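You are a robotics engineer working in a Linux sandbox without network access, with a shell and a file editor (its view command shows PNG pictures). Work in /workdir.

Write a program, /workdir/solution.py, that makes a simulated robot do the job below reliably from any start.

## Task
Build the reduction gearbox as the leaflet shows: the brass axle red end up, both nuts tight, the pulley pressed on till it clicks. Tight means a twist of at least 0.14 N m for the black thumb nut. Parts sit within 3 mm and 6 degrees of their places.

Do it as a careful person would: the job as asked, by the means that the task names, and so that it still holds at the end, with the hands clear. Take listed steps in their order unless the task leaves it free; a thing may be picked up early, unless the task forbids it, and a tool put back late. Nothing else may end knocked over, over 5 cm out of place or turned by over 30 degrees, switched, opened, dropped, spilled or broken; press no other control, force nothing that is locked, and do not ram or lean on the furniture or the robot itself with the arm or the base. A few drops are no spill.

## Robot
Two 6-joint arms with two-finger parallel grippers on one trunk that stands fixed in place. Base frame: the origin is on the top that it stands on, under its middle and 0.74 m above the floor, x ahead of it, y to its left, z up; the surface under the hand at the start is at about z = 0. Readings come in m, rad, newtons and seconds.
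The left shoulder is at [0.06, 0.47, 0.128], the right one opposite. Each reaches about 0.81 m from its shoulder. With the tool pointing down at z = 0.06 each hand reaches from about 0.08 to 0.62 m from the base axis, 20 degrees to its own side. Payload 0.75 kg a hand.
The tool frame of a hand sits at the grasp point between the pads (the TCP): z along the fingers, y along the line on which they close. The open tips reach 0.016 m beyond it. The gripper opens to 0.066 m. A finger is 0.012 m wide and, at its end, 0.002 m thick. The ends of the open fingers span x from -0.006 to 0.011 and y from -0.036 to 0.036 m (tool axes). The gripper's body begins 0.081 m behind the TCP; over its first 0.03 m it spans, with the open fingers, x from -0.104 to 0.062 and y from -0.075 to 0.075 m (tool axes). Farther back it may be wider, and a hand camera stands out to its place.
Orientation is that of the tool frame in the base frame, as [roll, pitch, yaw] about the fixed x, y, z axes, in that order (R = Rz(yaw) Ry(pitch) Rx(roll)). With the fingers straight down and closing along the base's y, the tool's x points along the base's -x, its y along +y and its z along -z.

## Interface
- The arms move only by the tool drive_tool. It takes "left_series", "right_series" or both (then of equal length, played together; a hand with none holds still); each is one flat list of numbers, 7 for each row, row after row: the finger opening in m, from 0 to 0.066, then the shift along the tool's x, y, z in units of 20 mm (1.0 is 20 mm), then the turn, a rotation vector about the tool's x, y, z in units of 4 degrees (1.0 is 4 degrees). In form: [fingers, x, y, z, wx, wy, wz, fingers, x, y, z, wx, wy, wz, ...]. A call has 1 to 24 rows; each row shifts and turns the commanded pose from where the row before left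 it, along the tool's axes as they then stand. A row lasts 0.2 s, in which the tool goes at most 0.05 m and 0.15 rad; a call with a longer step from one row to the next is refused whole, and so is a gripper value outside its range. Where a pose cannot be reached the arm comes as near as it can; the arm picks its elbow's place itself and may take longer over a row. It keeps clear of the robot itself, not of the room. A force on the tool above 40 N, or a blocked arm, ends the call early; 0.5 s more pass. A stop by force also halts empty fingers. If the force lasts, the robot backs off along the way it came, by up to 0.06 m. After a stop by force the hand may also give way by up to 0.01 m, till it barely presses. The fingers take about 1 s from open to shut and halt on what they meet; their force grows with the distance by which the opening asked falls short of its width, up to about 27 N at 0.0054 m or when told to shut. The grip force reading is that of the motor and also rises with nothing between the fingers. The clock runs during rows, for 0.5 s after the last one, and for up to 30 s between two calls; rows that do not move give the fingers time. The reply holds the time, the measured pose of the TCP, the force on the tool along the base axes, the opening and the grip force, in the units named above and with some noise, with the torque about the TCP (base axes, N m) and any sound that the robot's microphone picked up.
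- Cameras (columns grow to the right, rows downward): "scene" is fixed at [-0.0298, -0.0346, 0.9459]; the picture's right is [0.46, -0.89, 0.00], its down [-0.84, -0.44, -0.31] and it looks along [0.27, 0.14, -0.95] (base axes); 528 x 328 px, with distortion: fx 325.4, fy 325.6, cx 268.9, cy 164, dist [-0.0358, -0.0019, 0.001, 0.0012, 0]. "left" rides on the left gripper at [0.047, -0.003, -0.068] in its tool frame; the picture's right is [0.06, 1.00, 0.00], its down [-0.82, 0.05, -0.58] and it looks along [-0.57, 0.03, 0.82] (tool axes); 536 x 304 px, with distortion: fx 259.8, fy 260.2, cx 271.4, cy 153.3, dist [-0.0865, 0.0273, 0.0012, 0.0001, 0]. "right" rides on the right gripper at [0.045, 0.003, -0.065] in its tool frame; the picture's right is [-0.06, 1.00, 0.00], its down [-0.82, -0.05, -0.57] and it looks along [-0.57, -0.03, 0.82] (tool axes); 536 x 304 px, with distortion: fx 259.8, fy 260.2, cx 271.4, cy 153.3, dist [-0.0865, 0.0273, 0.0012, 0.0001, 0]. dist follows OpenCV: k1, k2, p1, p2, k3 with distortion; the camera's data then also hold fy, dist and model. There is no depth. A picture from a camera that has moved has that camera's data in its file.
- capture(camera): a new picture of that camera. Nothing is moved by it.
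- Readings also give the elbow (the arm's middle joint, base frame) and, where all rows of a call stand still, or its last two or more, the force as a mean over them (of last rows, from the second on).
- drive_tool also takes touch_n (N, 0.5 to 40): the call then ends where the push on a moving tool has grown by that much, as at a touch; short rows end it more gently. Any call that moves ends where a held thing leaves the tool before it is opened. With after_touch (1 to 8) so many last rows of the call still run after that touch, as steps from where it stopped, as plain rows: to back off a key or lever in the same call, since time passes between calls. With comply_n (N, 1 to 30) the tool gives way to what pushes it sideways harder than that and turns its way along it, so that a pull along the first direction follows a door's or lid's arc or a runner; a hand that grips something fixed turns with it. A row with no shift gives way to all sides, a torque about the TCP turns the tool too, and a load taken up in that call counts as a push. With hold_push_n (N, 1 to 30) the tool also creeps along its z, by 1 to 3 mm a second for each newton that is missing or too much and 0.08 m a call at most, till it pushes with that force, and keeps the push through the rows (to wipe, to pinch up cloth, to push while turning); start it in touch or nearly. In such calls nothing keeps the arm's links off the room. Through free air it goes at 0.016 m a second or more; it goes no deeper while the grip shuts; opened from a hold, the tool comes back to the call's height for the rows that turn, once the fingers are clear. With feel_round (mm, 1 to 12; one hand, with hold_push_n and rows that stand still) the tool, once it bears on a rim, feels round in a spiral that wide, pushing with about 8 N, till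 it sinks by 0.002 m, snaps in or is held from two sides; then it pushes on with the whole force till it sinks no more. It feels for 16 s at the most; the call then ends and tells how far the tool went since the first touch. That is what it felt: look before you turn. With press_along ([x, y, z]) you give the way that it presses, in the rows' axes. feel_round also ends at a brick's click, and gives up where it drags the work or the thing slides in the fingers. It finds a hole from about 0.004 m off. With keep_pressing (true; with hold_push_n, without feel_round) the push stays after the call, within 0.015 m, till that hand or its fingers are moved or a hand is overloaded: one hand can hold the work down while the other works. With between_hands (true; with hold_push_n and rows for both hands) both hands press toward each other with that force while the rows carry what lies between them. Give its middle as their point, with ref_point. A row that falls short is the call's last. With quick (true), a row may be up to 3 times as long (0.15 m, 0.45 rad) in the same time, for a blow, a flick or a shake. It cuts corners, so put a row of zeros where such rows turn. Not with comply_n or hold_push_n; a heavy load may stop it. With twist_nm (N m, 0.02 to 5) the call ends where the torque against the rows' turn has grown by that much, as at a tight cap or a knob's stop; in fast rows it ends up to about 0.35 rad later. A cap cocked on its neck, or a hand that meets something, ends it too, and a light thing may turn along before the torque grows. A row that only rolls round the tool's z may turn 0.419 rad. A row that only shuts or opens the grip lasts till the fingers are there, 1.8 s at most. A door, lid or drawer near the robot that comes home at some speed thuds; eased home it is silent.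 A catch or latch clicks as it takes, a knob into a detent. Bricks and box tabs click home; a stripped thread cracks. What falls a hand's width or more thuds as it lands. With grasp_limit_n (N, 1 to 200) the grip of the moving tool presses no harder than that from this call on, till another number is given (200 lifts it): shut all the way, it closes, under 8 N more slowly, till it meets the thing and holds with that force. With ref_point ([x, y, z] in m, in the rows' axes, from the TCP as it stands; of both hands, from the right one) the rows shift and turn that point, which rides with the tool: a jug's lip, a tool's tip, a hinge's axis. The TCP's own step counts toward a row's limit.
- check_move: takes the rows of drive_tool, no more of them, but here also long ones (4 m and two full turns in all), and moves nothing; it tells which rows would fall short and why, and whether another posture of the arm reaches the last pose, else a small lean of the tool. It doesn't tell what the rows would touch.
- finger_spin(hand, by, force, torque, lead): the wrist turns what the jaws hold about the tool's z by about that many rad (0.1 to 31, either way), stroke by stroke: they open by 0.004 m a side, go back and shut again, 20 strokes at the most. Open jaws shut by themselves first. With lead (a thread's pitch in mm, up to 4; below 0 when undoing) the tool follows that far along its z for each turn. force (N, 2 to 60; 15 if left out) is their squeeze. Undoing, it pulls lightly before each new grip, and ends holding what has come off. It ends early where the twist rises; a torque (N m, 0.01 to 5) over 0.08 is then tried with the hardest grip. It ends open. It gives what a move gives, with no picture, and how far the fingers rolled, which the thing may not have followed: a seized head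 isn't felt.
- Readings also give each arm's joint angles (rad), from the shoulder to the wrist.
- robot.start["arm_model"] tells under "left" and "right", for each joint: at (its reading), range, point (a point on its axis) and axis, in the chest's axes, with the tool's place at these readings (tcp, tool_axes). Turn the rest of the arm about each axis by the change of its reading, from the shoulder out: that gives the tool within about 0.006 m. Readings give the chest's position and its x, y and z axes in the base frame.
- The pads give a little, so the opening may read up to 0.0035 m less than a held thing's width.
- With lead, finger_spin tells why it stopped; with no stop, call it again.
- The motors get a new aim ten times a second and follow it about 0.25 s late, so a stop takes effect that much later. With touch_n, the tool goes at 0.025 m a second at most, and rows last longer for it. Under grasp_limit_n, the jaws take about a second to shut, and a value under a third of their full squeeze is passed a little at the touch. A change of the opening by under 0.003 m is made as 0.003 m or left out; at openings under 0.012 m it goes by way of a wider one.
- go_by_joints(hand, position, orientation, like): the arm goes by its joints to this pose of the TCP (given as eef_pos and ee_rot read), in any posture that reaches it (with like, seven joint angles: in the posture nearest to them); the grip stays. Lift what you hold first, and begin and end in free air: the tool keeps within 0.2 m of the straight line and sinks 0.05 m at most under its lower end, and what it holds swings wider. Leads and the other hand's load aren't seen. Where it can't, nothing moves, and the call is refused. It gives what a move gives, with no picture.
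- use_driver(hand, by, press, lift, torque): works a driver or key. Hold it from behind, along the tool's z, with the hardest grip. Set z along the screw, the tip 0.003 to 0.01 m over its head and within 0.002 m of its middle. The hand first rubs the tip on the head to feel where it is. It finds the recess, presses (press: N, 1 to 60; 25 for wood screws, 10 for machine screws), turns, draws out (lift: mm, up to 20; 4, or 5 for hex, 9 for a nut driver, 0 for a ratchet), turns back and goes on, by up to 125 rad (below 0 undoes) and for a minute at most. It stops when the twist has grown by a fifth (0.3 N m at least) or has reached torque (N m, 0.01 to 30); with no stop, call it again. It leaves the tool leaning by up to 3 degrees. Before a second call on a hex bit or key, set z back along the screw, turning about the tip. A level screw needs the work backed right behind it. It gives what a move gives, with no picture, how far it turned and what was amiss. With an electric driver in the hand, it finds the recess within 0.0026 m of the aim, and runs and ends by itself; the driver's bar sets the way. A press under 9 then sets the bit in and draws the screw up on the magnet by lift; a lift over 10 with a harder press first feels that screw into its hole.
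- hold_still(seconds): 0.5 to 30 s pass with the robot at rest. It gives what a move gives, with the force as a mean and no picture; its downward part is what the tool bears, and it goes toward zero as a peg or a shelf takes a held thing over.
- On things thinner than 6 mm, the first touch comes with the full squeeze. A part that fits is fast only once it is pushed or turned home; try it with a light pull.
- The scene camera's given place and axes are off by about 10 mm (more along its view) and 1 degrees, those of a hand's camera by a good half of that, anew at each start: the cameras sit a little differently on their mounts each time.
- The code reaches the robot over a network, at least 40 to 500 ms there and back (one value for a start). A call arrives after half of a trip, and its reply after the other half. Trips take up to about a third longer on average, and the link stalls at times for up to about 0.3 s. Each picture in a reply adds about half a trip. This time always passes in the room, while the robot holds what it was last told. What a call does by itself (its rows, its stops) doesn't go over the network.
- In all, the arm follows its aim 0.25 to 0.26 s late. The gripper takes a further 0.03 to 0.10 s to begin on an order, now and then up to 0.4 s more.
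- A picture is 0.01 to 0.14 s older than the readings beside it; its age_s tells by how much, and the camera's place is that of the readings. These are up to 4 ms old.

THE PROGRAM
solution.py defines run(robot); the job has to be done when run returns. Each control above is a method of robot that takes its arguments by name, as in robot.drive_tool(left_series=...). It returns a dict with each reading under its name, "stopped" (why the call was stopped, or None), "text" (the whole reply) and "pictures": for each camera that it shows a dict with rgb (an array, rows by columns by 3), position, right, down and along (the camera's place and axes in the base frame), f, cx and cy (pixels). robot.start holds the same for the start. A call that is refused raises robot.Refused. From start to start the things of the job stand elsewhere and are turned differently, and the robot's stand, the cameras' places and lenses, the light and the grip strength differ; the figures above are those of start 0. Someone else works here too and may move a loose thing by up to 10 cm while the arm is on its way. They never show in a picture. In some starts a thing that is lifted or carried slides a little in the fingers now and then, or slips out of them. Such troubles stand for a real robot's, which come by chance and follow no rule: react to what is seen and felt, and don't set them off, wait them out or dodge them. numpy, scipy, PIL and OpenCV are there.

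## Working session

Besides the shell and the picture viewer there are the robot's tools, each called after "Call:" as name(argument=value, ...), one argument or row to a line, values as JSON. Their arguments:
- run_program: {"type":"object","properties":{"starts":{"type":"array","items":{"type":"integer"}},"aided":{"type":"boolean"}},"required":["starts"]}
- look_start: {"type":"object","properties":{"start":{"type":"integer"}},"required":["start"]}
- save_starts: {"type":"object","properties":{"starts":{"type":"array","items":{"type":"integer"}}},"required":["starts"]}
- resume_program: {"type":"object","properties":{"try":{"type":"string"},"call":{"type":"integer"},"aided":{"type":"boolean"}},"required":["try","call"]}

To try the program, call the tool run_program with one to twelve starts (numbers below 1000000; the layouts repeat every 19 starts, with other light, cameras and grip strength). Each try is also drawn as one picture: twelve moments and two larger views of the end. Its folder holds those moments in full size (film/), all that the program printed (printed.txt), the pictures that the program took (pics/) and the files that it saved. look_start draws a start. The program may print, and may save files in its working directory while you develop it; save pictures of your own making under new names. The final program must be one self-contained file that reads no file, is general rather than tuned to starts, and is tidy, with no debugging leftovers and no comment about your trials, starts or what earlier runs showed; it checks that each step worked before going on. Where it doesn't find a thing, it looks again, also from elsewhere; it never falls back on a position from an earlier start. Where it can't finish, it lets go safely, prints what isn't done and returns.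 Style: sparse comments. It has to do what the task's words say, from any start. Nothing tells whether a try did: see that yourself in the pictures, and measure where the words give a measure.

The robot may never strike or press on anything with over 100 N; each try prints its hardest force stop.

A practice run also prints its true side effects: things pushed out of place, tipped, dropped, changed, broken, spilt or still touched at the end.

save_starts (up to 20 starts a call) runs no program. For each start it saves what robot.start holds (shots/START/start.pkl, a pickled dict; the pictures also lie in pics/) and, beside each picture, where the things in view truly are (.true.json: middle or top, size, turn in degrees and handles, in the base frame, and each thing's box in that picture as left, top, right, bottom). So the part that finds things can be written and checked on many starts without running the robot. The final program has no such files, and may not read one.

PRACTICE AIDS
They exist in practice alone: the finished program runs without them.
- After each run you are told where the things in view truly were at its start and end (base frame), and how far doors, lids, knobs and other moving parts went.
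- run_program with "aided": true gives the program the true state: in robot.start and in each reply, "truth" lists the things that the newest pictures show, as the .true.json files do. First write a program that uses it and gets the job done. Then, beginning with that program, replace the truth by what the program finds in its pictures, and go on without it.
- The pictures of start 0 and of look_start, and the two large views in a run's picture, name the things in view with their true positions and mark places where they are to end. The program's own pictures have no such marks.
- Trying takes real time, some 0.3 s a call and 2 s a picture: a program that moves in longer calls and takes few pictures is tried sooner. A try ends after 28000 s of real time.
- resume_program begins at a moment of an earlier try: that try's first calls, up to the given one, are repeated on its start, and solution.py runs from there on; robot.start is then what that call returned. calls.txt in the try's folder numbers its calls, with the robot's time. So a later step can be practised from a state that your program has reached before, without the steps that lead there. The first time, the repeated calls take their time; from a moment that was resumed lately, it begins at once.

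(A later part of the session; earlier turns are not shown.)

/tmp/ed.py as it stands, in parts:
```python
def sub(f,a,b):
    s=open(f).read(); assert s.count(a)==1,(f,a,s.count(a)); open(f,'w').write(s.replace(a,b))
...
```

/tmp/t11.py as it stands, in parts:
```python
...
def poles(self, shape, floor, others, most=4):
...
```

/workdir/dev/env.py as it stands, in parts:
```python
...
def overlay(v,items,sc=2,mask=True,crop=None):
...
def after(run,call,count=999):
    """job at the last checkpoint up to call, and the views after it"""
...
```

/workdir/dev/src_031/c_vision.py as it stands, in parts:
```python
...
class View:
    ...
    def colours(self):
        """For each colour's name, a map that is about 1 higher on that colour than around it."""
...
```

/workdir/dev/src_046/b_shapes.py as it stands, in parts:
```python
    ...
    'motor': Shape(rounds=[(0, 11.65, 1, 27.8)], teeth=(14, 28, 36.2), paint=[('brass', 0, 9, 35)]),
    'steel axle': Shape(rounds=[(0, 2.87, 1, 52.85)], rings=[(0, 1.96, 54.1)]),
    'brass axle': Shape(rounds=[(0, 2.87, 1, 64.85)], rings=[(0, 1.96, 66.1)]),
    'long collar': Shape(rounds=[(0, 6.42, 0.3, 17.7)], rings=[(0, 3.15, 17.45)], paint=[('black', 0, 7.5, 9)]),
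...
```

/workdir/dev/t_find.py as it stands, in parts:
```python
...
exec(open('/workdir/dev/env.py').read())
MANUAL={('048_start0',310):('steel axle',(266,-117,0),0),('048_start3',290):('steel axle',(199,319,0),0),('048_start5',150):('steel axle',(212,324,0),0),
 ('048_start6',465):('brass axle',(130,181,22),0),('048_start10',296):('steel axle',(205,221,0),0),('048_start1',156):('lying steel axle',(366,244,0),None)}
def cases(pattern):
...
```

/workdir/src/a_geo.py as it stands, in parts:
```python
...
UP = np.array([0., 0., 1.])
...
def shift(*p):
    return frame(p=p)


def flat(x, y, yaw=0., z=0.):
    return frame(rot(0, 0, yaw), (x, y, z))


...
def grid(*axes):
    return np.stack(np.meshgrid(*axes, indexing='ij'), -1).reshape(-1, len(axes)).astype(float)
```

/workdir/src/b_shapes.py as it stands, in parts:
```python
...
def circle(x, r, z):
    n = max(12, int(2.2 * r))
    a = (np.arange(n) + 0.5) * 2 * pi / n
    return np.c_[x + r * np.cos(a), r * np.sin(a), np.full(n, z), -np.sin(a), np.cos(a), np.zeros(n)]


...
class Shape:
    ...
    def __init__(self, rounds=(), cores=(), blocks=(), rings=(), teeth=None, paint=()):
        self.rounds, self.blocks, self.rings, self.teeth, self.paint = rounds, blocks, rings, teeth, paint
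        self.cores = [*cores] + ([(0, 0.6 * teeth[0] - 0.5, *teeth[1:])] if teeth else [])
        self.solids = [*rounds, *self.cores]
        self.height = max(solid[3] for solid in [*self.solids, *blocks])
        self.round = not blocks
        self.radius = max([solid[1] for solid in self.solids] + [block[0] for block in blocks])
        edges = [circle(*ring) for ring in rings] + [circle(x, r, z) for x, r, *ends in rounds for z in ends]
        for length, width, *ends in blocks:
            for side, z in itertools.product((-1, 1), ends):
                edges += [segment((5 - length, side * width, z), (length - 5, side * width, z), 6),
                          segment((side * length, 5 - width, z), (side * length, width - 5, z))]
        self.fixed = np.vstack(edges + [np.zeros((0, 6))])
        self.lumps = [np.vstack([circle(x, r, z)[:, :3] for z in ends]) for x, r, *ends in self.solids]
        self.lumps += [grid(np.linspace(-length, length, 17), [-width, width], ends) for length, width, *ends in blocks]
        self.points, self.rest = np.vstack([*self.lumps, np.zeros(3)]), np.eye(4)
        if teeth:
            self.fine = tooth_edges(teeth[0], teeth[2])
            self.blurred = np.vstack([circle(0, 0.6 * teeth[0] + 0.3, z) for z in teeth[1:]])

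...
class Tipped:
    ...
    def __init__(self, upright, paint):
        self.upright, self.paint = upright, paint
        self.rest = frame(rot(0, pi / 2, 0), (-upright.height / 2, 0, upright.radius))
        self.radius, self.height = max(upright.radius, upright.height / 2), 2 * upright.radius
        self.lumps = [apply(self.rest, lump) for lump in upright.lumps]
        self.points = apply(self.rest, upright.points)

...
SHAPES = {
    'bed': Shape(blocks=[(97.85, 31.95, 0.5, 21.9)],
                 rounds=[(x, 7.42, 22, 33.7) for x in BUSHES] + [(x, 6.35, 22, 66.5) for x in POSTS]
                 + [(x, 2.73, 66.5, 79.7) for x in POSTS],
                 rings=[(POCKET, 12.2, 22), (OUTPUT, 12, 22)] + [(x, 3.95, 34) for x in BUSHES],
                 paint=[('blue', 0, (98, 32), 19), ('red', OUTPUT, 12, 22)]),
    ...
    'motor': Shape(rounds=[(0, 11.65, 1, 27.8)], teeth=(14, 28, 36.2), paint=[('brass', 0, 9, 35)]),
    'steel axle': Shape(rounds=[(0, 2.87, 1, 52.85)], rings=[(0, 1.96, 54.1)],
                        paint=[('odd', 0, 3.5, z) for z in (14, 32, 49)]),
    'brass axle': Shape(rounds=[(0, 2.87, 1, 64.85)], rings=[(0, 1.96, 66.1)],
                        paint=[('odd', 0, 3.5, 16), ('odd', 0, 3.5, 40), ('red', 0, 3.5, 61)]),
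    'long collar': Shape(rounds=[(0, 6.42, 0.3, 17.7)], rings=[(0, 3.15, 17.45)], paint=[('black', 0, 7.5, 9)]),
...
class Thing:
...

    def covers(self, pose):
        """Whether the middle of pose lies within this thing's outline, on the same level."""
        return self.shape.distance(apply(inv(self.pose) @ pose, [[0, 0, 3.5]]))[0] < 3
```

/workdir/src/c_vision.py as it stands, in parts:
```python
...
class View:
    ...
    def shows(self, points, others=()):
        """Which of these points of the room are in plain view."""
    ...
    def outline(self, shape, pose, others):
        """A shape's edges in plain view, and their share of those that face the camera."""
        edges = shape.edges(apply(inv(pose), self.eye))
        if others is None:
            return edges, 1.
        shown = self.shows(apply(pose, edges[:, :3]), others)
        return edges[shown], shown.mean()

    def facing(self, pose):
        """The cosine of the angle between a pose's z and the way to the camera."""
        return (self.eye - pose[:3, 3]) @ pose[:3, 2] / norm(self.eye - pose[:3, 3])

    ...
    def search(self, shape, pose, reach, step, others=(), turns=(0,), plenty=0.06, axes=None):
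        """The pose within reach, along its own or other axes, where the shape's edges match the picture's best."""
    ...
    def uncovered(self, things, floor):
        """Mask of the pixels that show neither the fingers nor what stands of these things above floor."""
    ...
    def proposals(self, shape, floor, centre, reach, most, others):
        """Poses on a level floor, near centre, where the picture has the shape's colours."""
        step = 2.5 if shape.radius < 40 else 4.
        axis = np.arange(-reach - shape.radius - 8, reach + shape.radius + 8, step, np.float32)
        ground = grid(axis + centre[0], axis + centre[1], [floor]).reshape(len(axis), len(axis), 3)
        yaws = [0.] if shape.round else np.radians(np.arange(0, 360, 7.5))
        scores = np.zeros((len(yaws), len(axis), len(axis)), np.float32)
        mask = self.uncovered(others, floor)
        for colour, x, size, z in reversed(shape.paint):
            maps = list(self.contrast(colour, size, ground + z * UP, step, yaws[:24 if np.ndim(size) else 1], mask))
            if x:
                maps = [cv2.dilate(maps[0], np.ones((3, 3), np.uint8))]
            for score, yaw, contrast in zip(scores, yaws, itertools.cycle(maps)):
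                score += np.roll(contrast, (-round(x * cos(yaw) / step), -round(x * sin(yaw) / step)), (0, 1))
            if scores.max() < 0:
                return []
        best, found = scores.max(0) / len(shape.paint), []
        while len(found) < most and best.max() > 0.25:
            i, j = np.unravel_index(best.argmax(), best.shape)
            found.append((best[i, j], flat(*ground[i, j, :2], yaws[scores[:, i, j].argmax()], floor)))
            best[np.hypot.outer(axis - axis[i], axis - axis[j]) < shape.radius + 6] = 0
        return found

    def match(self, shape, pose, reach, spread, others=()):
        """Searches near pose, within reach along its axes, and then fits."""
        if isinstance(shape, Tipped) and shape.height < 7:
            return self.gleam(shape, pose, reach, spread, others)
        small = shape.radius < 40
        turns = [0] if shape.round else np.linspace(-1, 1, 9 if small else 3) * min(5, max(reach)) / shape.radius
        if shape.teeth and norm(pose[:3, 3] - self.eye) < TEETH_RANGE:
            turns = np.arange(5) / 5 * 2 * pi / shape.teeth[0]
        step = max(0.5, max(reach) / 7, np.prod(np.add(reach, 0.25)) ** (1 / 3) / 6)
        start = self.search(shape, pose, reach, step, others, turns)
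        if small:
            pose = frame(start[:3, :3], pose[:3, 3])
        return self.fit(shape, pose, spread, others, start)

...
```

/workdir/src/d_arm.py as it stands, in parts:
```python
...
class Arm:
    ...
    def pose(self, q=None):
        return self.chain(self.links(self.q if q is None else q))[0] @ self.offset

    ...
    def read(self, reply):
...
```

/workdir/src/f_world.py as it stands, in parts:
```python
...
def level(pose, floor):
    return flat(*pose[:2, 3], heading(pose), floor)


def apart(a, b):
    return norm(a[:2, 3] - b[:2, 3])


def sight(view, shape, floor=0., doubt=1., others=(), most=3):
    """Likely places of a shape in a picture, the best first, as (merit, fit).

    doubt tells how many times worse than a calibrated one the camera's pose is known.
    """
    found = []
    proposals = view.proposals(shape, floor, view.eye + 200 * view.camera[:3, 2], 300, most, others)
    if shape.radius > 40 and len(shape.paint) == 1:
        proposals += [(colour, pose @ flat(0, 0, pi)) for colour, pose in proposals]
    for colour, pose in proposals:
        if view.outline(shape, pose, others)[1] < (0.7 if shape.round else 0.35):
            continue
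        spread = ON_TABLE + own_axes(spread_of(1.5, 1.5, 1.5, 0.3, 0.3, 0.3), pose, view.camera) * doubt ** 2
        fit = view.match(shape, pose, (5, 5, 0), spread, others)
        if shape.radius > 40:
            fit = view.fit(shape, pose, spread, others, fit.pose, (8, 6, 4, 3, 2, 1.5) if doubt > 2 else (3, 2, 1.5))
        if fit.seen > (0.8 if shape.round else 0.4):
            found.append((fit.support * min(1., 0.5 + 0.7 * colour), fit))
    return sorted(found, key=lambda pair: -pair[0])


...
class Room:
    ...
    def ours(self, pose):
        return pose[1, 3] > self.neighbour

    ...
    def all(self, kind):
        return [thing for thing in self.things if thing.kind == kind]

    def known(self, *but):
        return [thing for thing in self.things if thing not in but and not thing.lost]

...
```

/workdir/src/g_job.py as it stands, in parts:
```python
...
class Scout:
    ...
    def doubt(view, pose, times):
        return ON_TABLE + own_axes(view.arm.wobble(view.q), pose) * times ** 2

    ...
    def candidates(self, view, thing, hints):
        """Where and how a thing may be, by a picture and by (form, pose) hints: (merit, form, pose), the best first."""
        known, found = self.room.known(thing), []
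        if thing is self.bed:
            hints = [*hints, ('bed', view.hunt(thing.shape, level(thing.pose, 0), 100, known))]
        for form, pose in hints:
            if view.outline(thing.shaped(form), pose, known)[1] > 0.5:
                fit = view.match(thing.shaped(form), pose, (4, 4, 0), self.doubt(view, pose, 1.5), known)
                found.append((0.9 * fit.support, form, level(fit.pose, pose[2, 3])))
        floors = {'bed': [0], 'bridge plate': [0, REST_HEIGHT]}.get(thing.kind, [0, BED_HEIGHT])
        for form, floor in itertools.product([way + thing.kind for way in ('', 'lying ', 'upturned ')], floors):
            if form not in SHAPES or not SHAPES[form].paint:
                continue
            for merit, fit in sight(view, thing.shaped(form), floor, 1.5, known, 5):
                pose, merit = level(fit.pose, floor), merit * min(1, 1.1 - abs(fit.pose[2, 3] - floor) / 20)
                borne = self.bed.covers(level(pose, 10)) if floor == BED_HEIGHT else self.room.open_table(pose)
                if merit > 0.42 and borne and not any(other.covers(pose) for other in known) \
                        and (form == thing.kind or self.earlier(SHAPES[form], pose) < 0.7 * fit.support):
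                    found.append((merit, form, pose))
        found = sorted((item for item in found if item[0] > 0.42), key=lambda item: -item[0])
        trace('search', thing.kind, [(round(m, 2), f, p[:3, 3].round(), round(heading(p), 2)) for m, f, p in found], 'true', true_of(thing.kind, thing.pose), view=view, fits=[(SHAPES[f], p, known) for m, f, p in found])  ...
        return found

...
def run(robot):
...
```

```bash
cd /workdir && cp -r src dev/src_048b && python3 - <<'EOF'
exec(open('dev/ed.py').read())
sub('src/c_vision.py',"""        mask = self.uncovered(others, floor)
""","""        mask = self.uncovered(others, floor + 22 * shape.slender)
""")
sub('src/b_shapes.py',"""        edges = [circle(*ring) for ring in rings]""","""        self.slender = self.radius < 4
        edges = [circle(*ring) for ring in rings]""")
sub('src/b_shapes.py',"""        self.upright, self.paint = upright, paint
""","""        self.upright, self.paint, self.slender = upright, paint, upright.slender
""")
sub('src/c_vision.py',"if isinstance(shape, Tipped) and shape.height < 7:","if shape.slender and not shape.round:")
sub('src/f_world.py',"""    def covers(self, pose):""","""    def covers(self, pose, margin=3):""")
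sub('src/f_world.py',"[[0, 0, 3.5]]))[0] < 3","[[0, 0, 3.5]]))[0] < margin")
sub(G,"not any(other.covers(pose) for other in known)","not any(other.covers(pose, -2 if 'axle' in form else 3) for other in known)")
EOF
cat dev/env.py | head -60; time python3 dev/t_find.py '048_*'
```

```text
import sys,glob,os; sys.path.insert(0,'/workdir/dev')
from sheet import *
for _f in sorted(glob.glob('/workdir/src/*.py')): exec(compile(open(_f).read(),_f,'exec'))
np.set_printoptions(suppress=True,linewidth=200,precision=2)
class FakeRobot:
    def __init__(s,st): s.start=st
    def check_move(s,**k): return {'text':'ok'}
def setup(L):
    R=FakeRobot(L[0][2]); arms={s:Arm(R,s) for s in('left','right')}
    for s,a in arms.items():
        a.mount=View(R.start['pictures'][s],a).fit_mount()[0]
    return R,arms
def views(L,arms,tags=None):
    o={}
    for i,tag,c,p,last in pics(L):
        if c in arms and (tags is None or tag in tags):
            arms[c].read(last); o[i]=View(p,arms[c]); o[i].tag=tag; o[i].idx=i
    return o
NAMES={'gearbox bed':'bed','pinion motor':'motor','short steel axle':'steel axle','long output axle':'brass axle','white nylon gear':'white gear','yellow nylon gear':'yellow gear','green nylon gear':'green gear','black thumb nut':'thumb nut','output pulley':'pulley'}
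def truth(L):
    o=[]
    for e in L:
        for t in e[2].get('truth') or []:
            k=NAMES.get(t['name'],t['name'])
            if k in SHAPES and not any(u.kind==k and norm(u.pose[:2,3]-np.array(t['centre'][:2])*1000)<5 for u in o):
                o.append(Thing(k,flat(t['centre'][0]*1000,t['centre'][1]*1000,radians(t['yaw']),t['foot_top_z'][0]*1000)))
    b=[u for u in o if u.kind=='brass axle']
    if b: o.append(Thing('rack',flat(b[0].pose[0,3],b[0].pose[1,3]+38,-pi/2)))
    return o
def overlay(v,items,sc=2,mask=True,crop=None):
    im=cv2.resize(v.rgb,None,fx=sc,fy=sc,interpolation=cv2.INTER_CUBIC)
    if mask:
        for c in cv2.findContours(v.free.copy(),cv2.RETR_LIST,cv2.CHAIN_APPROX_NONE)[0]: cv2.polylines(im,[((c+.5)*sc).astype(np.int32)],True,(0,255,0),1)
    for shape,pose,others in items:
        e=v.outline(shape,pose,others)[0]
        for u in v.project(apply(inv(v.camera)@pose,e[:,:3])): cv2.circle(im,(int((u[0]+.5)*sc),int((u[1]+.5)*sc)),1,(255,0,255),-1)
    if crop is not None:
        u=(v.project(apply(inv(v.camera),crop[0]))*sc).astype(int);w=crop[1]
        im=cv2.copyMakeBorder(im,w,w,w,w,0);u=u.clip(0,np.array(im.shape[1::-1])-2*w);im=im[u[1]:u[1]+2*w,u[0]:u[0]+2*w]
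    return im
def sight_truth(V,T,reach,minsup=0.55,kinds=None):
    S=[]
    for v in V.values():
        v.prepare()
        for t in T:
            if t.kind in('steel axle','brass axle') or (kinds and t.kind not in kinds): continue
            d=norm(t.pose[:3,3]-v.eye);oth=[u for u in T if u is not t and norm(u.pose[:3,3]-t.pose[:3,3])<150]
            if d>420 or v.outline(t.shape,t.pose,oth)[1]<(0.9 if t.shape.round else 0.45): continue
            p=t.pose
            if reach>8: p=v.search(t.shape,p,(reach,reach,0),2,oth,np.radians([-4,0,4]))
            turns=np.arange(6)/6*2*pi/t.shape.teeth[0] if t.shape.teeth else (0,)
            p=v.search(t.shape,p,(4,4,0),0.6,oth,turns)
            A=adjoint(inv(p)@v.camera)
            sp=A@(spread_of(8,8,8,3,3,3) if reach>8 else spread_of(1.5,1.5,1.5,.4,.4,.4))@A.T+spread_of(3,3,.1,.1,.1,3)
            f=v.fit(t.shape,p,sp,oth,reaches=(8,6,4,3,2,1.5) if reach>8 else (3,2,1.5))
            if f.support>minsup: S.append((v,t,f))
    return S
def calib_truth(run,tags=None):
    L=load(run);R,arms=setup(L);V=views(L,arms,tags);T=truth(L)
    for t in T: t.true=t.pose.copy()
0:310 s0 - 43 . - - . . . . -!s44 . . . .
10:158 l0 . 77 81 82!l55
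10:296 s0 78 62 - . 68 .!s55 . . 80 68 85 79 . .
16:197 l22 - -!s49 -
16:347 l22 - -!s45 73 74 73
3:290 s0 - . . . - 67!s52 48 78 75 - . . . .
5:150 s0 -!s44 . - 63 - . 70 59!s51 70 -!s44 . . . .
6:249 l22 . 68 -!s61 72
6:310 l22 - - 70 70!s58
6:370 l0 . 64 73!s44 75
6:465 b22 69 . 59 . - . . . . 67 - 79 . .
9:155 l22 70 - -
9:588 l0 . - 71 56 -
hit/vis/fp/views [ 57  84  12 146] cases without hit 2 of 22Traceback (most recent call last):
  File "<stdin>", line 11, in <module>
  File "<string>", line 2, in sub
AssertionError: ('src/f_world.py', '    def covers(self, pose):', 0)

real	2m32.071s
user	4m58.198s
sys	0m0.357s
```

```bash
cd /workdir && python3 - <<'EOF'
exec(open('dev/ed.py').read())
sub('src/b_shapes.py',"""    def covers(self, pose):""","""    def covers(self, pose, margin=3):""")
sub('src/b_shapes.py',"[[0, 0, 3.5]]))[0] < 3","[[0, 0, 3.5]]))[0] < margin")
sub(G,"not any(other.covers(pose) for other in known)","not any(other.covers(pose, -2 if 'axle' in form else 3) for other in known)")
EOF
cat > /tmp/t1.py <<'EOF'
import sys
sys.argv=['x']
exec(open('/workdir/dev/t_find.py').read().split("MOST=14")[0])
C={(c[0],c[1]):c for c in cases('048_*')}
ims=[]
for key in [('048_start0',310),('048_start1',156)]:
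    run,n,ids,(form,p,h)=C[key]
    job,V=after(run,ids[0]-1,14)
    k=0
    for i,v in V.items():
        if i not in ids: continue
        P=np.array(p,float)+[0,0,20 if form.startswith('steel') else 3]
        if not v.shows(P[None]).all(): continue
        im=overlay(v,[],3,False,(P,130)); cv2.putText(im,str(i),(5,20),0,0.7,(255,0,0),2); ims.append(im); k+=1
        if k==5: break
    while k<5: ims.append(np.zeros_like(ims[0])); k+=1
M=np.vstack([np.hstack(ims[:5]),np.hstack(ims[5:])])
cv2.imwrite('/tmp/m.png',M[...,::-1])
EOF
python3 /tmp/t1.py
```

```text
(no output)
```

View /tmp/m.png

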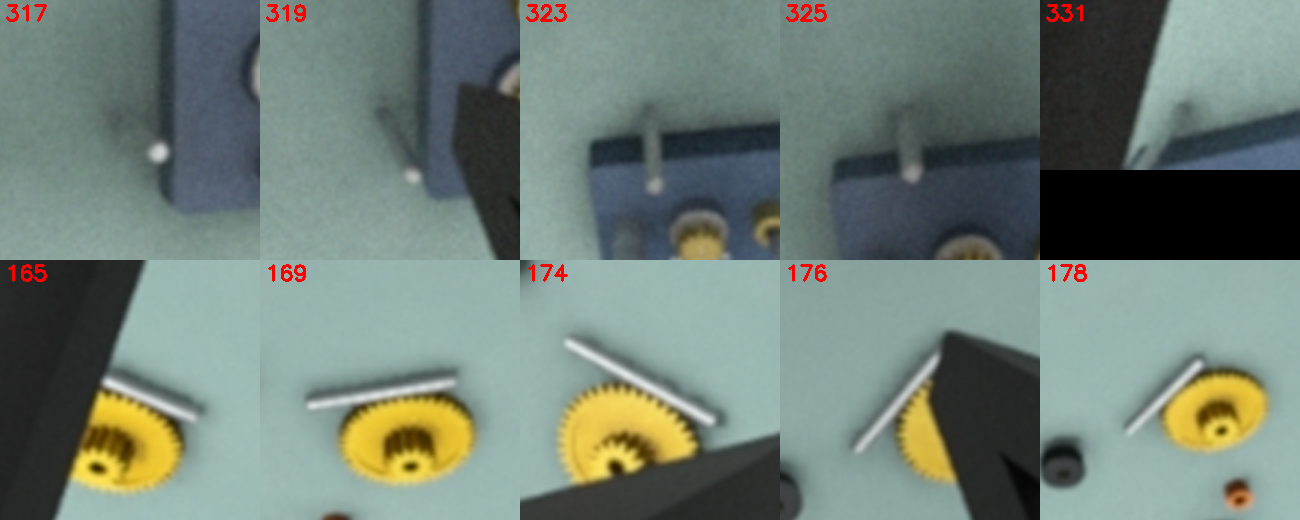

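```bash
cd /workdir && time python3 dev/t_find.py '048_*' "SHAPES['steel axle'].paint=[('pale',0,3,54)]; SHAPES['brass axle'].paint=[('red',0,3.5,63)]"
```

```text
0:149 l0 .!s48 58 . . 64 75 76
0:310 s0 - - . 76 - . . . . - . . . .
1:156 l0 . . 58 . 67 62 53 .!s54 64!s88!s65 . . .!s48!s48 58 68
10:158 l0 . 77 81 82!l55
10:296 s0 - -!s53 -!s45 . - . . . - 75 - - .!s42 .
16:197 l22 - - -
16:347 l22 - - 73 74!s47 73!s44
3:290 s0 - . .!s46 . - 86!s53 54 89 84!s54 77 .!s51!s45 . . .
5:150 s0 - . - - 72!s45 .!s57 88 79 82!s50 77 .!s43 .!s52 . .
6:249 l22 .!s58!s48 68 - 72
6:310 l22 -!s57 - 70!s47 70
6:370 l0 .!s47 64 73!s57 75!s47
6:465 b22 84 . 70 . - . . . . 82 49 87 . .
9:155 l22 70 - -
9:525 l0 . . 78 73!s48
9:588 l0 . -!s43 71 56 -
9:687 l0 . 77 .!s43!s42 68!s48
hit/vis/fp/views [ 55  84  34 146] cases without hit 2 of 22
real	2m28.596s
user	4m51.689s
sys	0m0.290s
```

```bash
cd /workdir && cat > /tmp/t2.py <<'EOF'
import sys
sys.argv=['x']
exec(open('/workdir/dev/t_find.py').read().split("MOST=14")[0])
C={(c[0],c[1]):c for c in cases('048_*')}
rows=[]
for key in [k for k in MANUAL if k[1]!=156]:
    run,n,ids,(form,p,h)=C[key]
    job,V=after(run,ids[0]-1,14)
    thing=[t for t in job.room.things if t.lost and t.kind in form][0]; known=job.room.known(thing)
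    S=SHAPES[form]; P=flat(*p[:2],0,p[2]); ims=[]
    for i,v in V.items():
        if i not in ids or not(v.outline(S,P,known)[1]>0.7 and norm(v.eye-P[:3,3])<350): continue
        out=[]
        for paint in ([('pale',0,3,54)],[('odd',0,3,54)],[('odd', 0, 3.5, z) for z in (14, 32, 49)]) if 'steel' in form else ([('red',0,3.5,63)],):
            S.paint=paint
            pr=v.proposals(S,p[2],v.eye+200*v.camera[:3,2],300,40,known)
            r=[(k,round(float(c),2),round(apart(q,P))) for k,(c,q) in enumerate(pr) if apart(q,P)<10]
            out.append(r[:1])
        f=v.match(S,P,(7,7,0),job.doubt(v,P,1.5),known)
        print(key,i,round(norm(v.eye-P[:3,3])),round(v.facing(P),2),out,'support',round(f.support,2),f.pose[:3,3].round())
        im=overlay(v,[],3,False,(P[:3,3]+[0,0,27],80)); cv2.putText(im,str(i),(5,20),0,0.7,(255,0,0),2); ims.append(im)
    ims=(ims+[np.zeros_like(ims[0])]*9)[:9]; rows.append(np.hstack(ims))
cv2.imwrite('/tmp/m.png',np.vstack(rows)[...,::-1])
EOF
python3 /tmp/t2.py
```

```text
('048_start0', 310) 317 284 0.97 [[(5, 1.0, 1)], [(9, 0.58, 6)], []] support 0.47 [ 266. -116.   -0.]
('048_start0', 310) 319 302 0.91 [[(29, 0.69, 2)], [(32, 0.44, 0)], []] support 0.73 [ 267. -117.    0.]
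('048_start0', 310) 323 326 0.84 [[(0, 1.0, 1)], [(33, 0.37, 1)], []] support 0.76 [ 266. -116.    0.]
('048_start0', 310) 325 276 0.95 [[(37, 0.52, 1)], [(33, 0.43, 10)], []] support 0.66 [ 267. -117.    0.]
('048_start0', 310) 335 323 0.89 [[(8, 0.8, 1)], [(24, 0.43, 1)], [(17, 0.25, 5)]] support 0.71 [ 266. -117.   -0.]
('048_start3', 290) 296 267 0.95 [[(33, 0.58, 2)], [(33, 0.44, 4)], []] support 0.68 [200. 318.  -0.]
('048_start3', 290) 307 255 0.96 [[(18, 0.33, 2)], [(17, 0.44, 9)], [(13, 0.25, 5)]] support 0.8 [199. 318.  -0.]
('048_start3', 290) 309 322 0.84 [[(1, 0.87, 3)], [(18, 0.5, 3)], [(1, 0.39, 1)]] support 0.85 [199. 321.  -0.]
('048_start3', 290) 312 183 0.99 [[(4, 0.65, 1)], [(7, 0.48, 7)], [(0, 0.47, 5)]] support 0.54 [200. 318.  -0.]
('048_start3', 290) 316 186 0.97 [[(0, 1.0, 1)], [(2, 0.56, 2)], [(0, 0.54, 1)]] support 0.88 [199. 319.  -0.]
('048_start3', 290) 319 275 0.99 [[(1, 0.81, 3)], [(1, 0.64, 4)], [(0, 0.56, 4)]] support 0.84 [200. 319.  -0.]
('048_start3', 290) 321 296 0.92 [[(0, 0.91, 2)], [(9, 0.42, 9)], []] support 0.77 [200. 318.   0.]
('048_start5', 150) 156 267 0.93 [[(20, 0.6, 2)], [(26, 0.46, 6)], [(12, 0.29, 8)]] support 0.84 [213. 323.   0.]
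('048_start5', 150) 164 257 0.98 [[], [(33, 0.39, 4)], [(5, 0.33, 7)]] support 0.77 [213. 323.  -0.]
('048_start5', 150) 167 181 0.98 [[(21, 0.4, 2)], [(7, 0.47, 7)], [(0, 0.36, 4)]] support 0.6 [219. 324.   0.]
('048_start5', 150) 171 181 0.98 [[(1, 1.0, 1)], [(11, 0.44, 1)], [(1, 0.32, 7)]] support 0.71 [213. 324.  -0.]
('048_start5', 150) 176 265 0.91 [[(1, 1.0, 1)], [(16, 0.45, 2)], [(0, 0.42, 4)]] support 0.87 [212. 324.  -0.]
('048_start5', 150) 179 314 0.85 [[(0, 1.0, 1)], [(17, 0.5, 2)], [(3, 0.34, 3)]] support 0.79 [212. 325.  -0.]
('048_start5', 150) 181 273 0.99 [[(0, 1.0, 2)], [(1, 0.59, 2)], [(0, 0.53, 2)]] support 0.81 [213. 324.  -0.]
('048_start5', 150) 183 297 0.91 [[(2, 0.63, 0)], [(6, 0.49, 5)], [(5, 0.27, 9)]] support 0.82 [214. 323.   0.]
('048_start6', 465) 471 263 0.92 [[(0, 0.92, 2)]] support 0.84 [130. 181.  21.]
('048_start6', 465) 477 247 0.99 [[(1, 0.72, 2)]] support 0.69 [130. 180.  22.]
('048_start6', 465) 481 284 0.86 [[(0, 0.93, 0)]] support 0.63 [127. 186.  21.]
('048_start6', 465) 495 281 0.94 [[(0, 0.83, 2)]] support 0.82 [129. 180.  22.]
('048_start6', 465) 497 259 0.98 [[(0, 0.87, 1)]] support 0.44 [127. 175.  22.]
('048_start6', 465) 499 276 0.93 [[(0, 0.87, 1)]] support 0.87 [129. 180.  22.]
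('048_start10', 296) 302 285 0.94 [[], [(0, 0.69, 4)], [(0, 0.55, 4)]] support 0.88 [205. 221.  -0.]
('048_start10', 296) 304 314 0.86 [[], [(2, 0.65, 7)], [(1, 0.48, 1)]] support 0.74 [200. 220.  -0.]
('048_start10', 296) 306 272 0.99 [[], [(17, 0.53, 1)], [(6, 0.41, 4)]] support 0.49 [205. 221.  -0.]
('048_start10', 296) 311 270 0.96 [[(24, 0.31, 1)], [(2, 0.67, 2)], [(2, 0.45, 3)]] support 0.81 [205. 222.  -1.]
('048_start10', 296) 320 308 0.92 [[(38, 0.47, 1)], [(1, 0.64, 3)], [(0, 0.58, 1)]] support 0.88 [204. 221.  -0.]
('048_start10', 296) 322 285 0.99 [[(0, 1.0, 1)], [(0, 0.69, 1)], [(0, 0.58, 1)]] support 0.75 [205. 221.  -0.]
('048_start10', 296) 325 212 0.93 [[(18, 0.61, 1)], [(0, 0.75, 5)], [(0, 0.61, 5)]] support 0.92 [205. 221.  -0.]
('048_start10', 296) 329 212 0.92 [[(7, 0.65, 1)], [(0, 0.68, 6)], [(0, 0.6, 2)]] support 0.86 [205. 221.  -0.]
```

View /tmp/m.png

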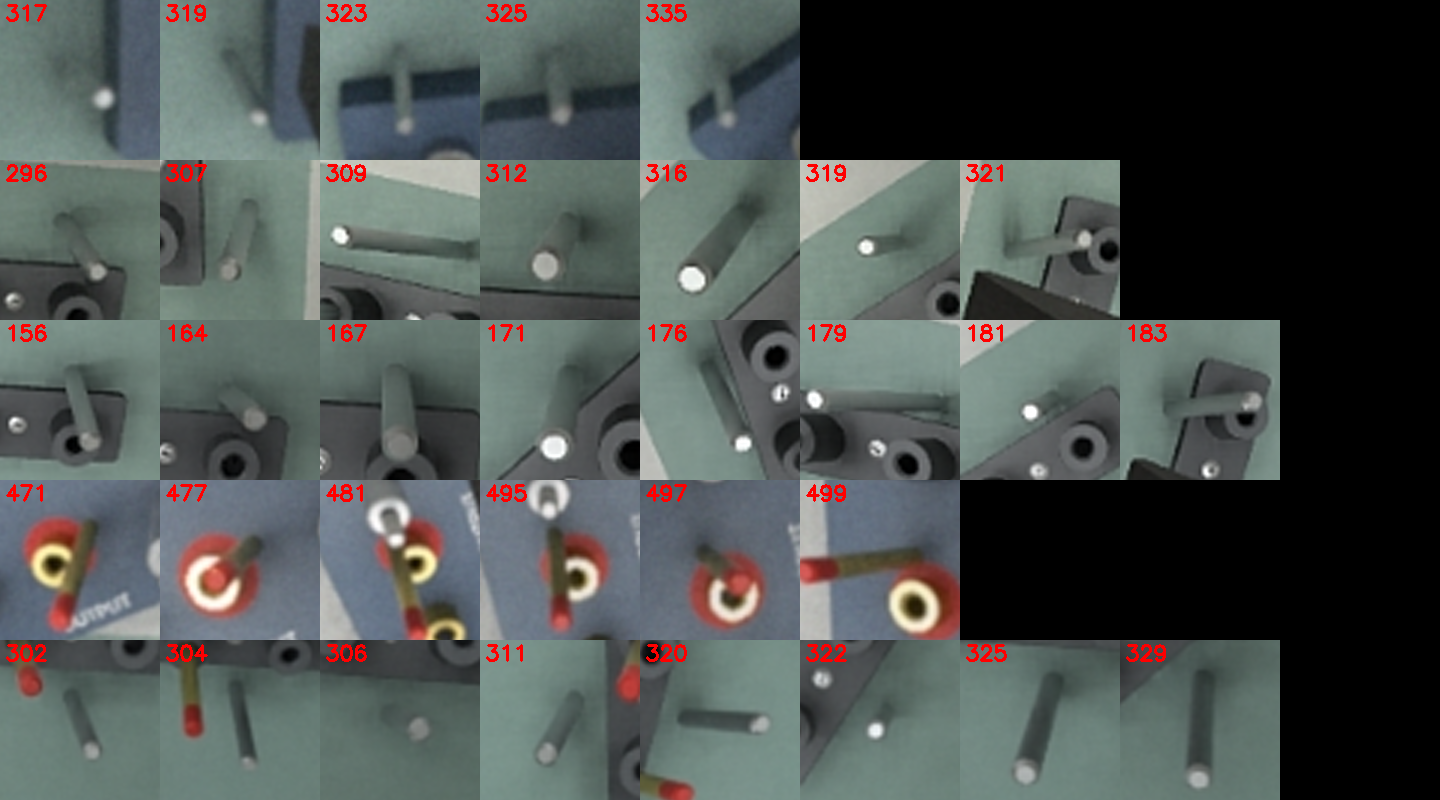

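```bash
cd /workdir && python3 - <<'EOF'
exec(open('dev/ed.py').read())
sub('src/c_vision.py','''        """Poses on a level floor, near centre, where the picture has the shape's colours."""
''','''        """Poses on a level floor, near centre, where the picture has the shape's colours, or else its edges."""
        if not shape.paint:
            tiles = grid(*(np.arange(-reach, reach, 40.) + middle for middle in centre[:2]), [floor])
            tiles = tiles[self.shows(tiles + 30 * UP) & (norm(tiles - self.eye, axis=1) < 350)]
            return [(1., self.search(shape, shift(*tile), (21, 21, 0), 1.5, others)) for tile in tiles]
''')
sub('src/b_shapes.py',""", rings=[(0, 1.96, 54.1)],
                        paint=[('odd', 0, 3.5, z) for z in (14, 32, 49)]),""",""", rings=[(0, 1.96, 54.1)]),""")
sub('src/b_shapes.py',""", rings=[(0, 1.96, 66.1)],
                        paint=[('odd', 0, 3.5, 16), ('odd', 0, 3.5, 40), ('red', 0, 3.5, 61)]),""",""", rings=[(0, 1.96, 66.1)], paint=[('red', 0, 3.5, 63)]),""")
sub(G,"if form not in SHAPES or not SHAPES[form].paint:","if form not in SHAPES or not (SHAPES[form].paint or SHAPES[form].slender):")
EOF
time python3 dev/t_find.py '048_*'
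```

```text
0:149 l0 .!s50 58!s54 .!s42 .!s55!s48 64 75!s43 76
0:310 s0 48!s68!s67 73!s55 .!s62 76 66 . . . .!s60!s60 73!s61 . . . .!s44
1:156 l0 . . 58!s47 .!s56!s55 67 62 53!s54 .!s58!s55 64!s88!s66 .!s50 .!s64!s43 .!s62!s60 58 68
10:158 l0 .!s49!s48 77!s52 81!s43 82!l55
10:296 s0 88 -!s42 49!s67!s64 .!s55!s54 83!s57 .!s70!s67 . .!s54!s47 88!s46 75!s52 92 85 . .
16:197 l22 -!s59!s59 -!s60!s46 -!s46!s45
16:313 l0 53!s60!s56 78!s50 82!s72
16:347 l22 -!s65!s59 -!s51!s51 73 74!s61 73!s43
3:290 s0 69 . .!s76!s52 .!s49!s49 80!s54 86 56 89 84 50 .!s63!s43 .!s54!s54 .!s57!s56 .
5:150 s0 84 .!s46!s45 77 62 71 .!s59!s47 88 81!s59 -!s62!s57 82 .!s52!s52 .!s52!s44 .!s44!s44 .
6:149 l0 76!s47 78!s51 80!s49
6:249 l22 .!s61!s60 68 -!s55!s54 72
6:310 l22 - -!s55 70!s46 70
6:370 l0 .!s50!s48 64!s74 73!s57 75!s49
6:465 b22 84 . 70 . - . . . . 82 49 87 . .
9:155 l22 70!s50 -!s46!s43 -!s43
9:525 l0 .!s45!s45 . 78 73!s44
9:588 l0 .!s46 -!s56 71!s45 56 -
9:687 l0 .!s82!s51 77 .!s46!s43 68!s48
hit/vis/fp/views [ 65  84 113 146] cases without hit 2 of 22
real	3m47.351s
user	7m23.171s
sys	0m0.392s
```

```bash
cd /workdir && cat > /tmp/t3.py <<'EOF'
import sys
sys.argv=['x']
exec(open('/workdir/dev/t_find.py').read().split("MOST=14")[0])
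def two(case):
    cv2.setNumThreads(1)
    run,n,ids,(form,p,h)=case
    job,V=after(run,ids[0]-1,14)
    thing=[t for t in job.room.things if t.lost and t.kind in form][0]; thing.shape=SHAPES[thing.form]
    P=flat(*p[:2],h or 0,p[2]); ims=[]
    for i,v in V.items():
        if i not in ids: continue
        for m,f,q in job.candidates(v,thing,[]):
            if m>0.6 and apart(q,P)>25 and job.room.ours(q):
                c=q[:3,3]+[0,0,27]
                im=overlay(v,[(SHAPES[f],q,job.room.known(thing))],3,False,(c,75)); cv2.putText(im,f'{run[9:]}:{i} {f[0]}{m*100:.0f} z{q[2,3]:.0f}',(2,14),0,0.5,(255,255,0),1); ims.append(im)
    return ims
from multiprocessing import Pool
C=[c for c in cases('048_*') if (c[0][9:],c[1]) in [('0',310),('1',156),('10',296),('16',347),('3',290),('6',370),('9',687),('16',313)]]
ims=sum(Pool(2).map(two,C,1),[])
while len(ims)%9: ims.append(np.zeros_like(ims[0]))
cv2.imwrite('/tmp/m.png',np.vstack([np.hstack(ims[k:k+9]) for k in range(0,len(ims),9)])[...,::-1])
EOF
python3 /tmp/t3.py
```

```text
(no output)
```

View /tmp/m.png

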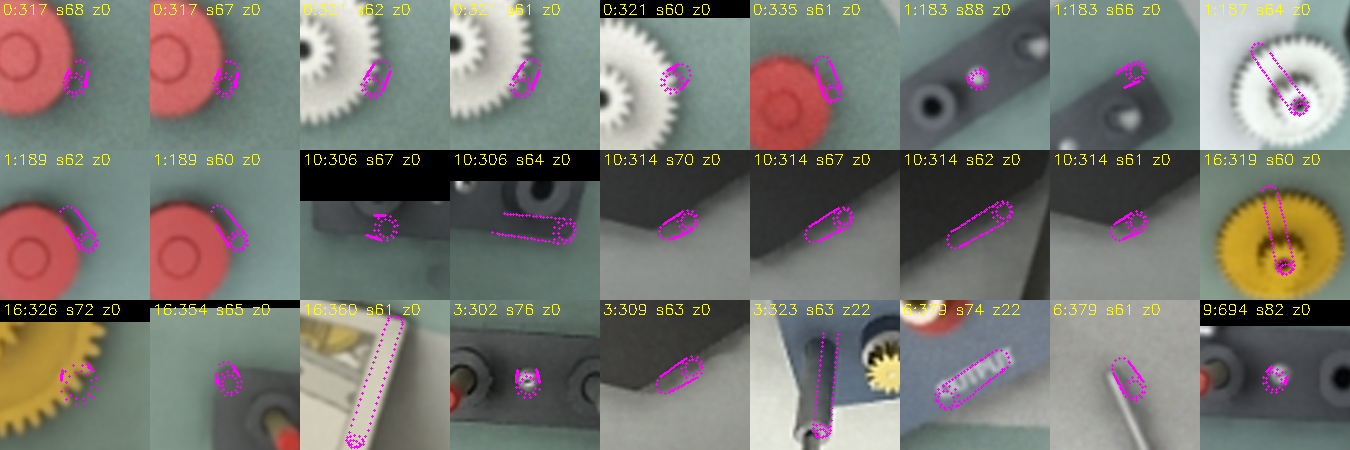

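```bash
cd /workdir && python3 - <<'EOF'
exec(open('dev/ed.py').read())
sub('src/c_vision.py','''        """Poses on a level floor, near centre, where the picture has the shape's colours, or else its edges."""
        if not shape.paint:
            tiles = grid(*(np.arange(-reach, reach, 40.) + middle for middle in centre[:2]), [floor])
            tiles = tiles[self.shows(tiles + 30 * UP) & (norm(tiles - self.eye, axis=1) < 350)]
            return [(1., self.search(shape, shift(*tile), (21, 21, 0), 1.5, others)) for tile in tiles]
''','''        """Poses on a level floor, near centre, where the picture has the shape's colours."""
''')
sub('src/c_vision.py','''    def match(self, shape, pose, reach, spread, others=()):''','''    def poles(self, shape, pose, others):
        """Proposals for an axle that stands near pose. It mirrors the table, so only its edges tell."""
        tiles = [shift(*offset) @ pose for offset in grid([-40, 0, 40], [-40, 0, 40], [0])]
        poses = [self.search(shape, tile, (21, 21, 0), 1.5, others) for tile in tiles]
        return [(0.6, pose) for pose in poses if self.facing(pose) < 0.965]

    def match(self, shape, pose, reach, spread, others=()):''')
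sub('src/b_shapes.py',""", rings=[(0, 1.96, 66.1)], paint=[('red', 0, 3.5, 63)]),""",""", rings=[(0, 1.96, 66.1)]),""")
sub('src/f_world.py',"""def sight(view, shape, floor=0., doubt=1., others=(), most=3):""","""def sight(view, shape, floor=0., doubt=1., others=(), most=3, last=None):""")
sub('src/f_world.py',"""    doubt tells how many times worse than a calibrated one the camera's pose is known.
    \"\"\"
    found = []
    proposals = view.proposals(shape, floor, view.eye + 200 * view.camera[:3, 2], 300, most, others)
""","""    doubt tells how many times worse than a calibrated one the camera's pose is known; last is where the thing was.
    \"\"\"
    found = []
    if shape.paint:
        proposals = view.proposals(shape, floor, view.eye + 200 * view.camera[:3, 2], 300, most, others)
    else:
        proposals = view.poles(shape, level(last, floor), others) if shape.slender else []
""")
sub(G,"if form not in SHAPES or not (SHAPES[form].paint or SHAPES[form].slender):","if form not in SHAPES:")
sub(G,"floor, 1.5, known, 5):","floor, 1.5, known, 5, thing.pose):")
EOF
time python3 dev/t_find.py '048_*'
```

```text
0:149 l0 . 58!s45 . .!s44 64!s49 75 76!s43
0:310 s0 -!s49 67!s50 . 70!s50 60 . . . .!s43!s42 67 70 . . .
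1:156 l0 . . 58 . 67 62 53!s52 .!s51 64 . . . 58 68
10:158 l0 . 77!s47 81 82!l55
10:296 s0 81 68 - . 76 . . .!s49 81 - 82 78 . .
16:197 l22 - - -
16:313 l0 53!s43 78 82
16:347 l22 - -!s46 73 74 73
3:290 s0 63 . . . 72 79 - - - 70 . . . .
5:150 s0 78 . - - - . 80 73 -!s59 74 . . . .
6:249 l22 . 68 -!s49 72
6:310 l22 -!s60 - 70 70
6:370 l0 . 64 73!s56 75!s47
6:465 b22 77 . - . - . . . . 76 - 80 . .
9:155 l22 70 - -
9:588 l0 . - 71 56 -
9:848 l0 63!b72 80 82
hit/vis/fp/views [ 59  84  22 146] cases without hit 2 of 22
real	2m42.810s
user	5m18.661s
sys	0m0.530s
```

```bash
cd /workdir && cat src/*.py dev/log.py dev/x_drop.py > solution.py && python3 -m py_compile solution.py
```

```text
(no output)
```

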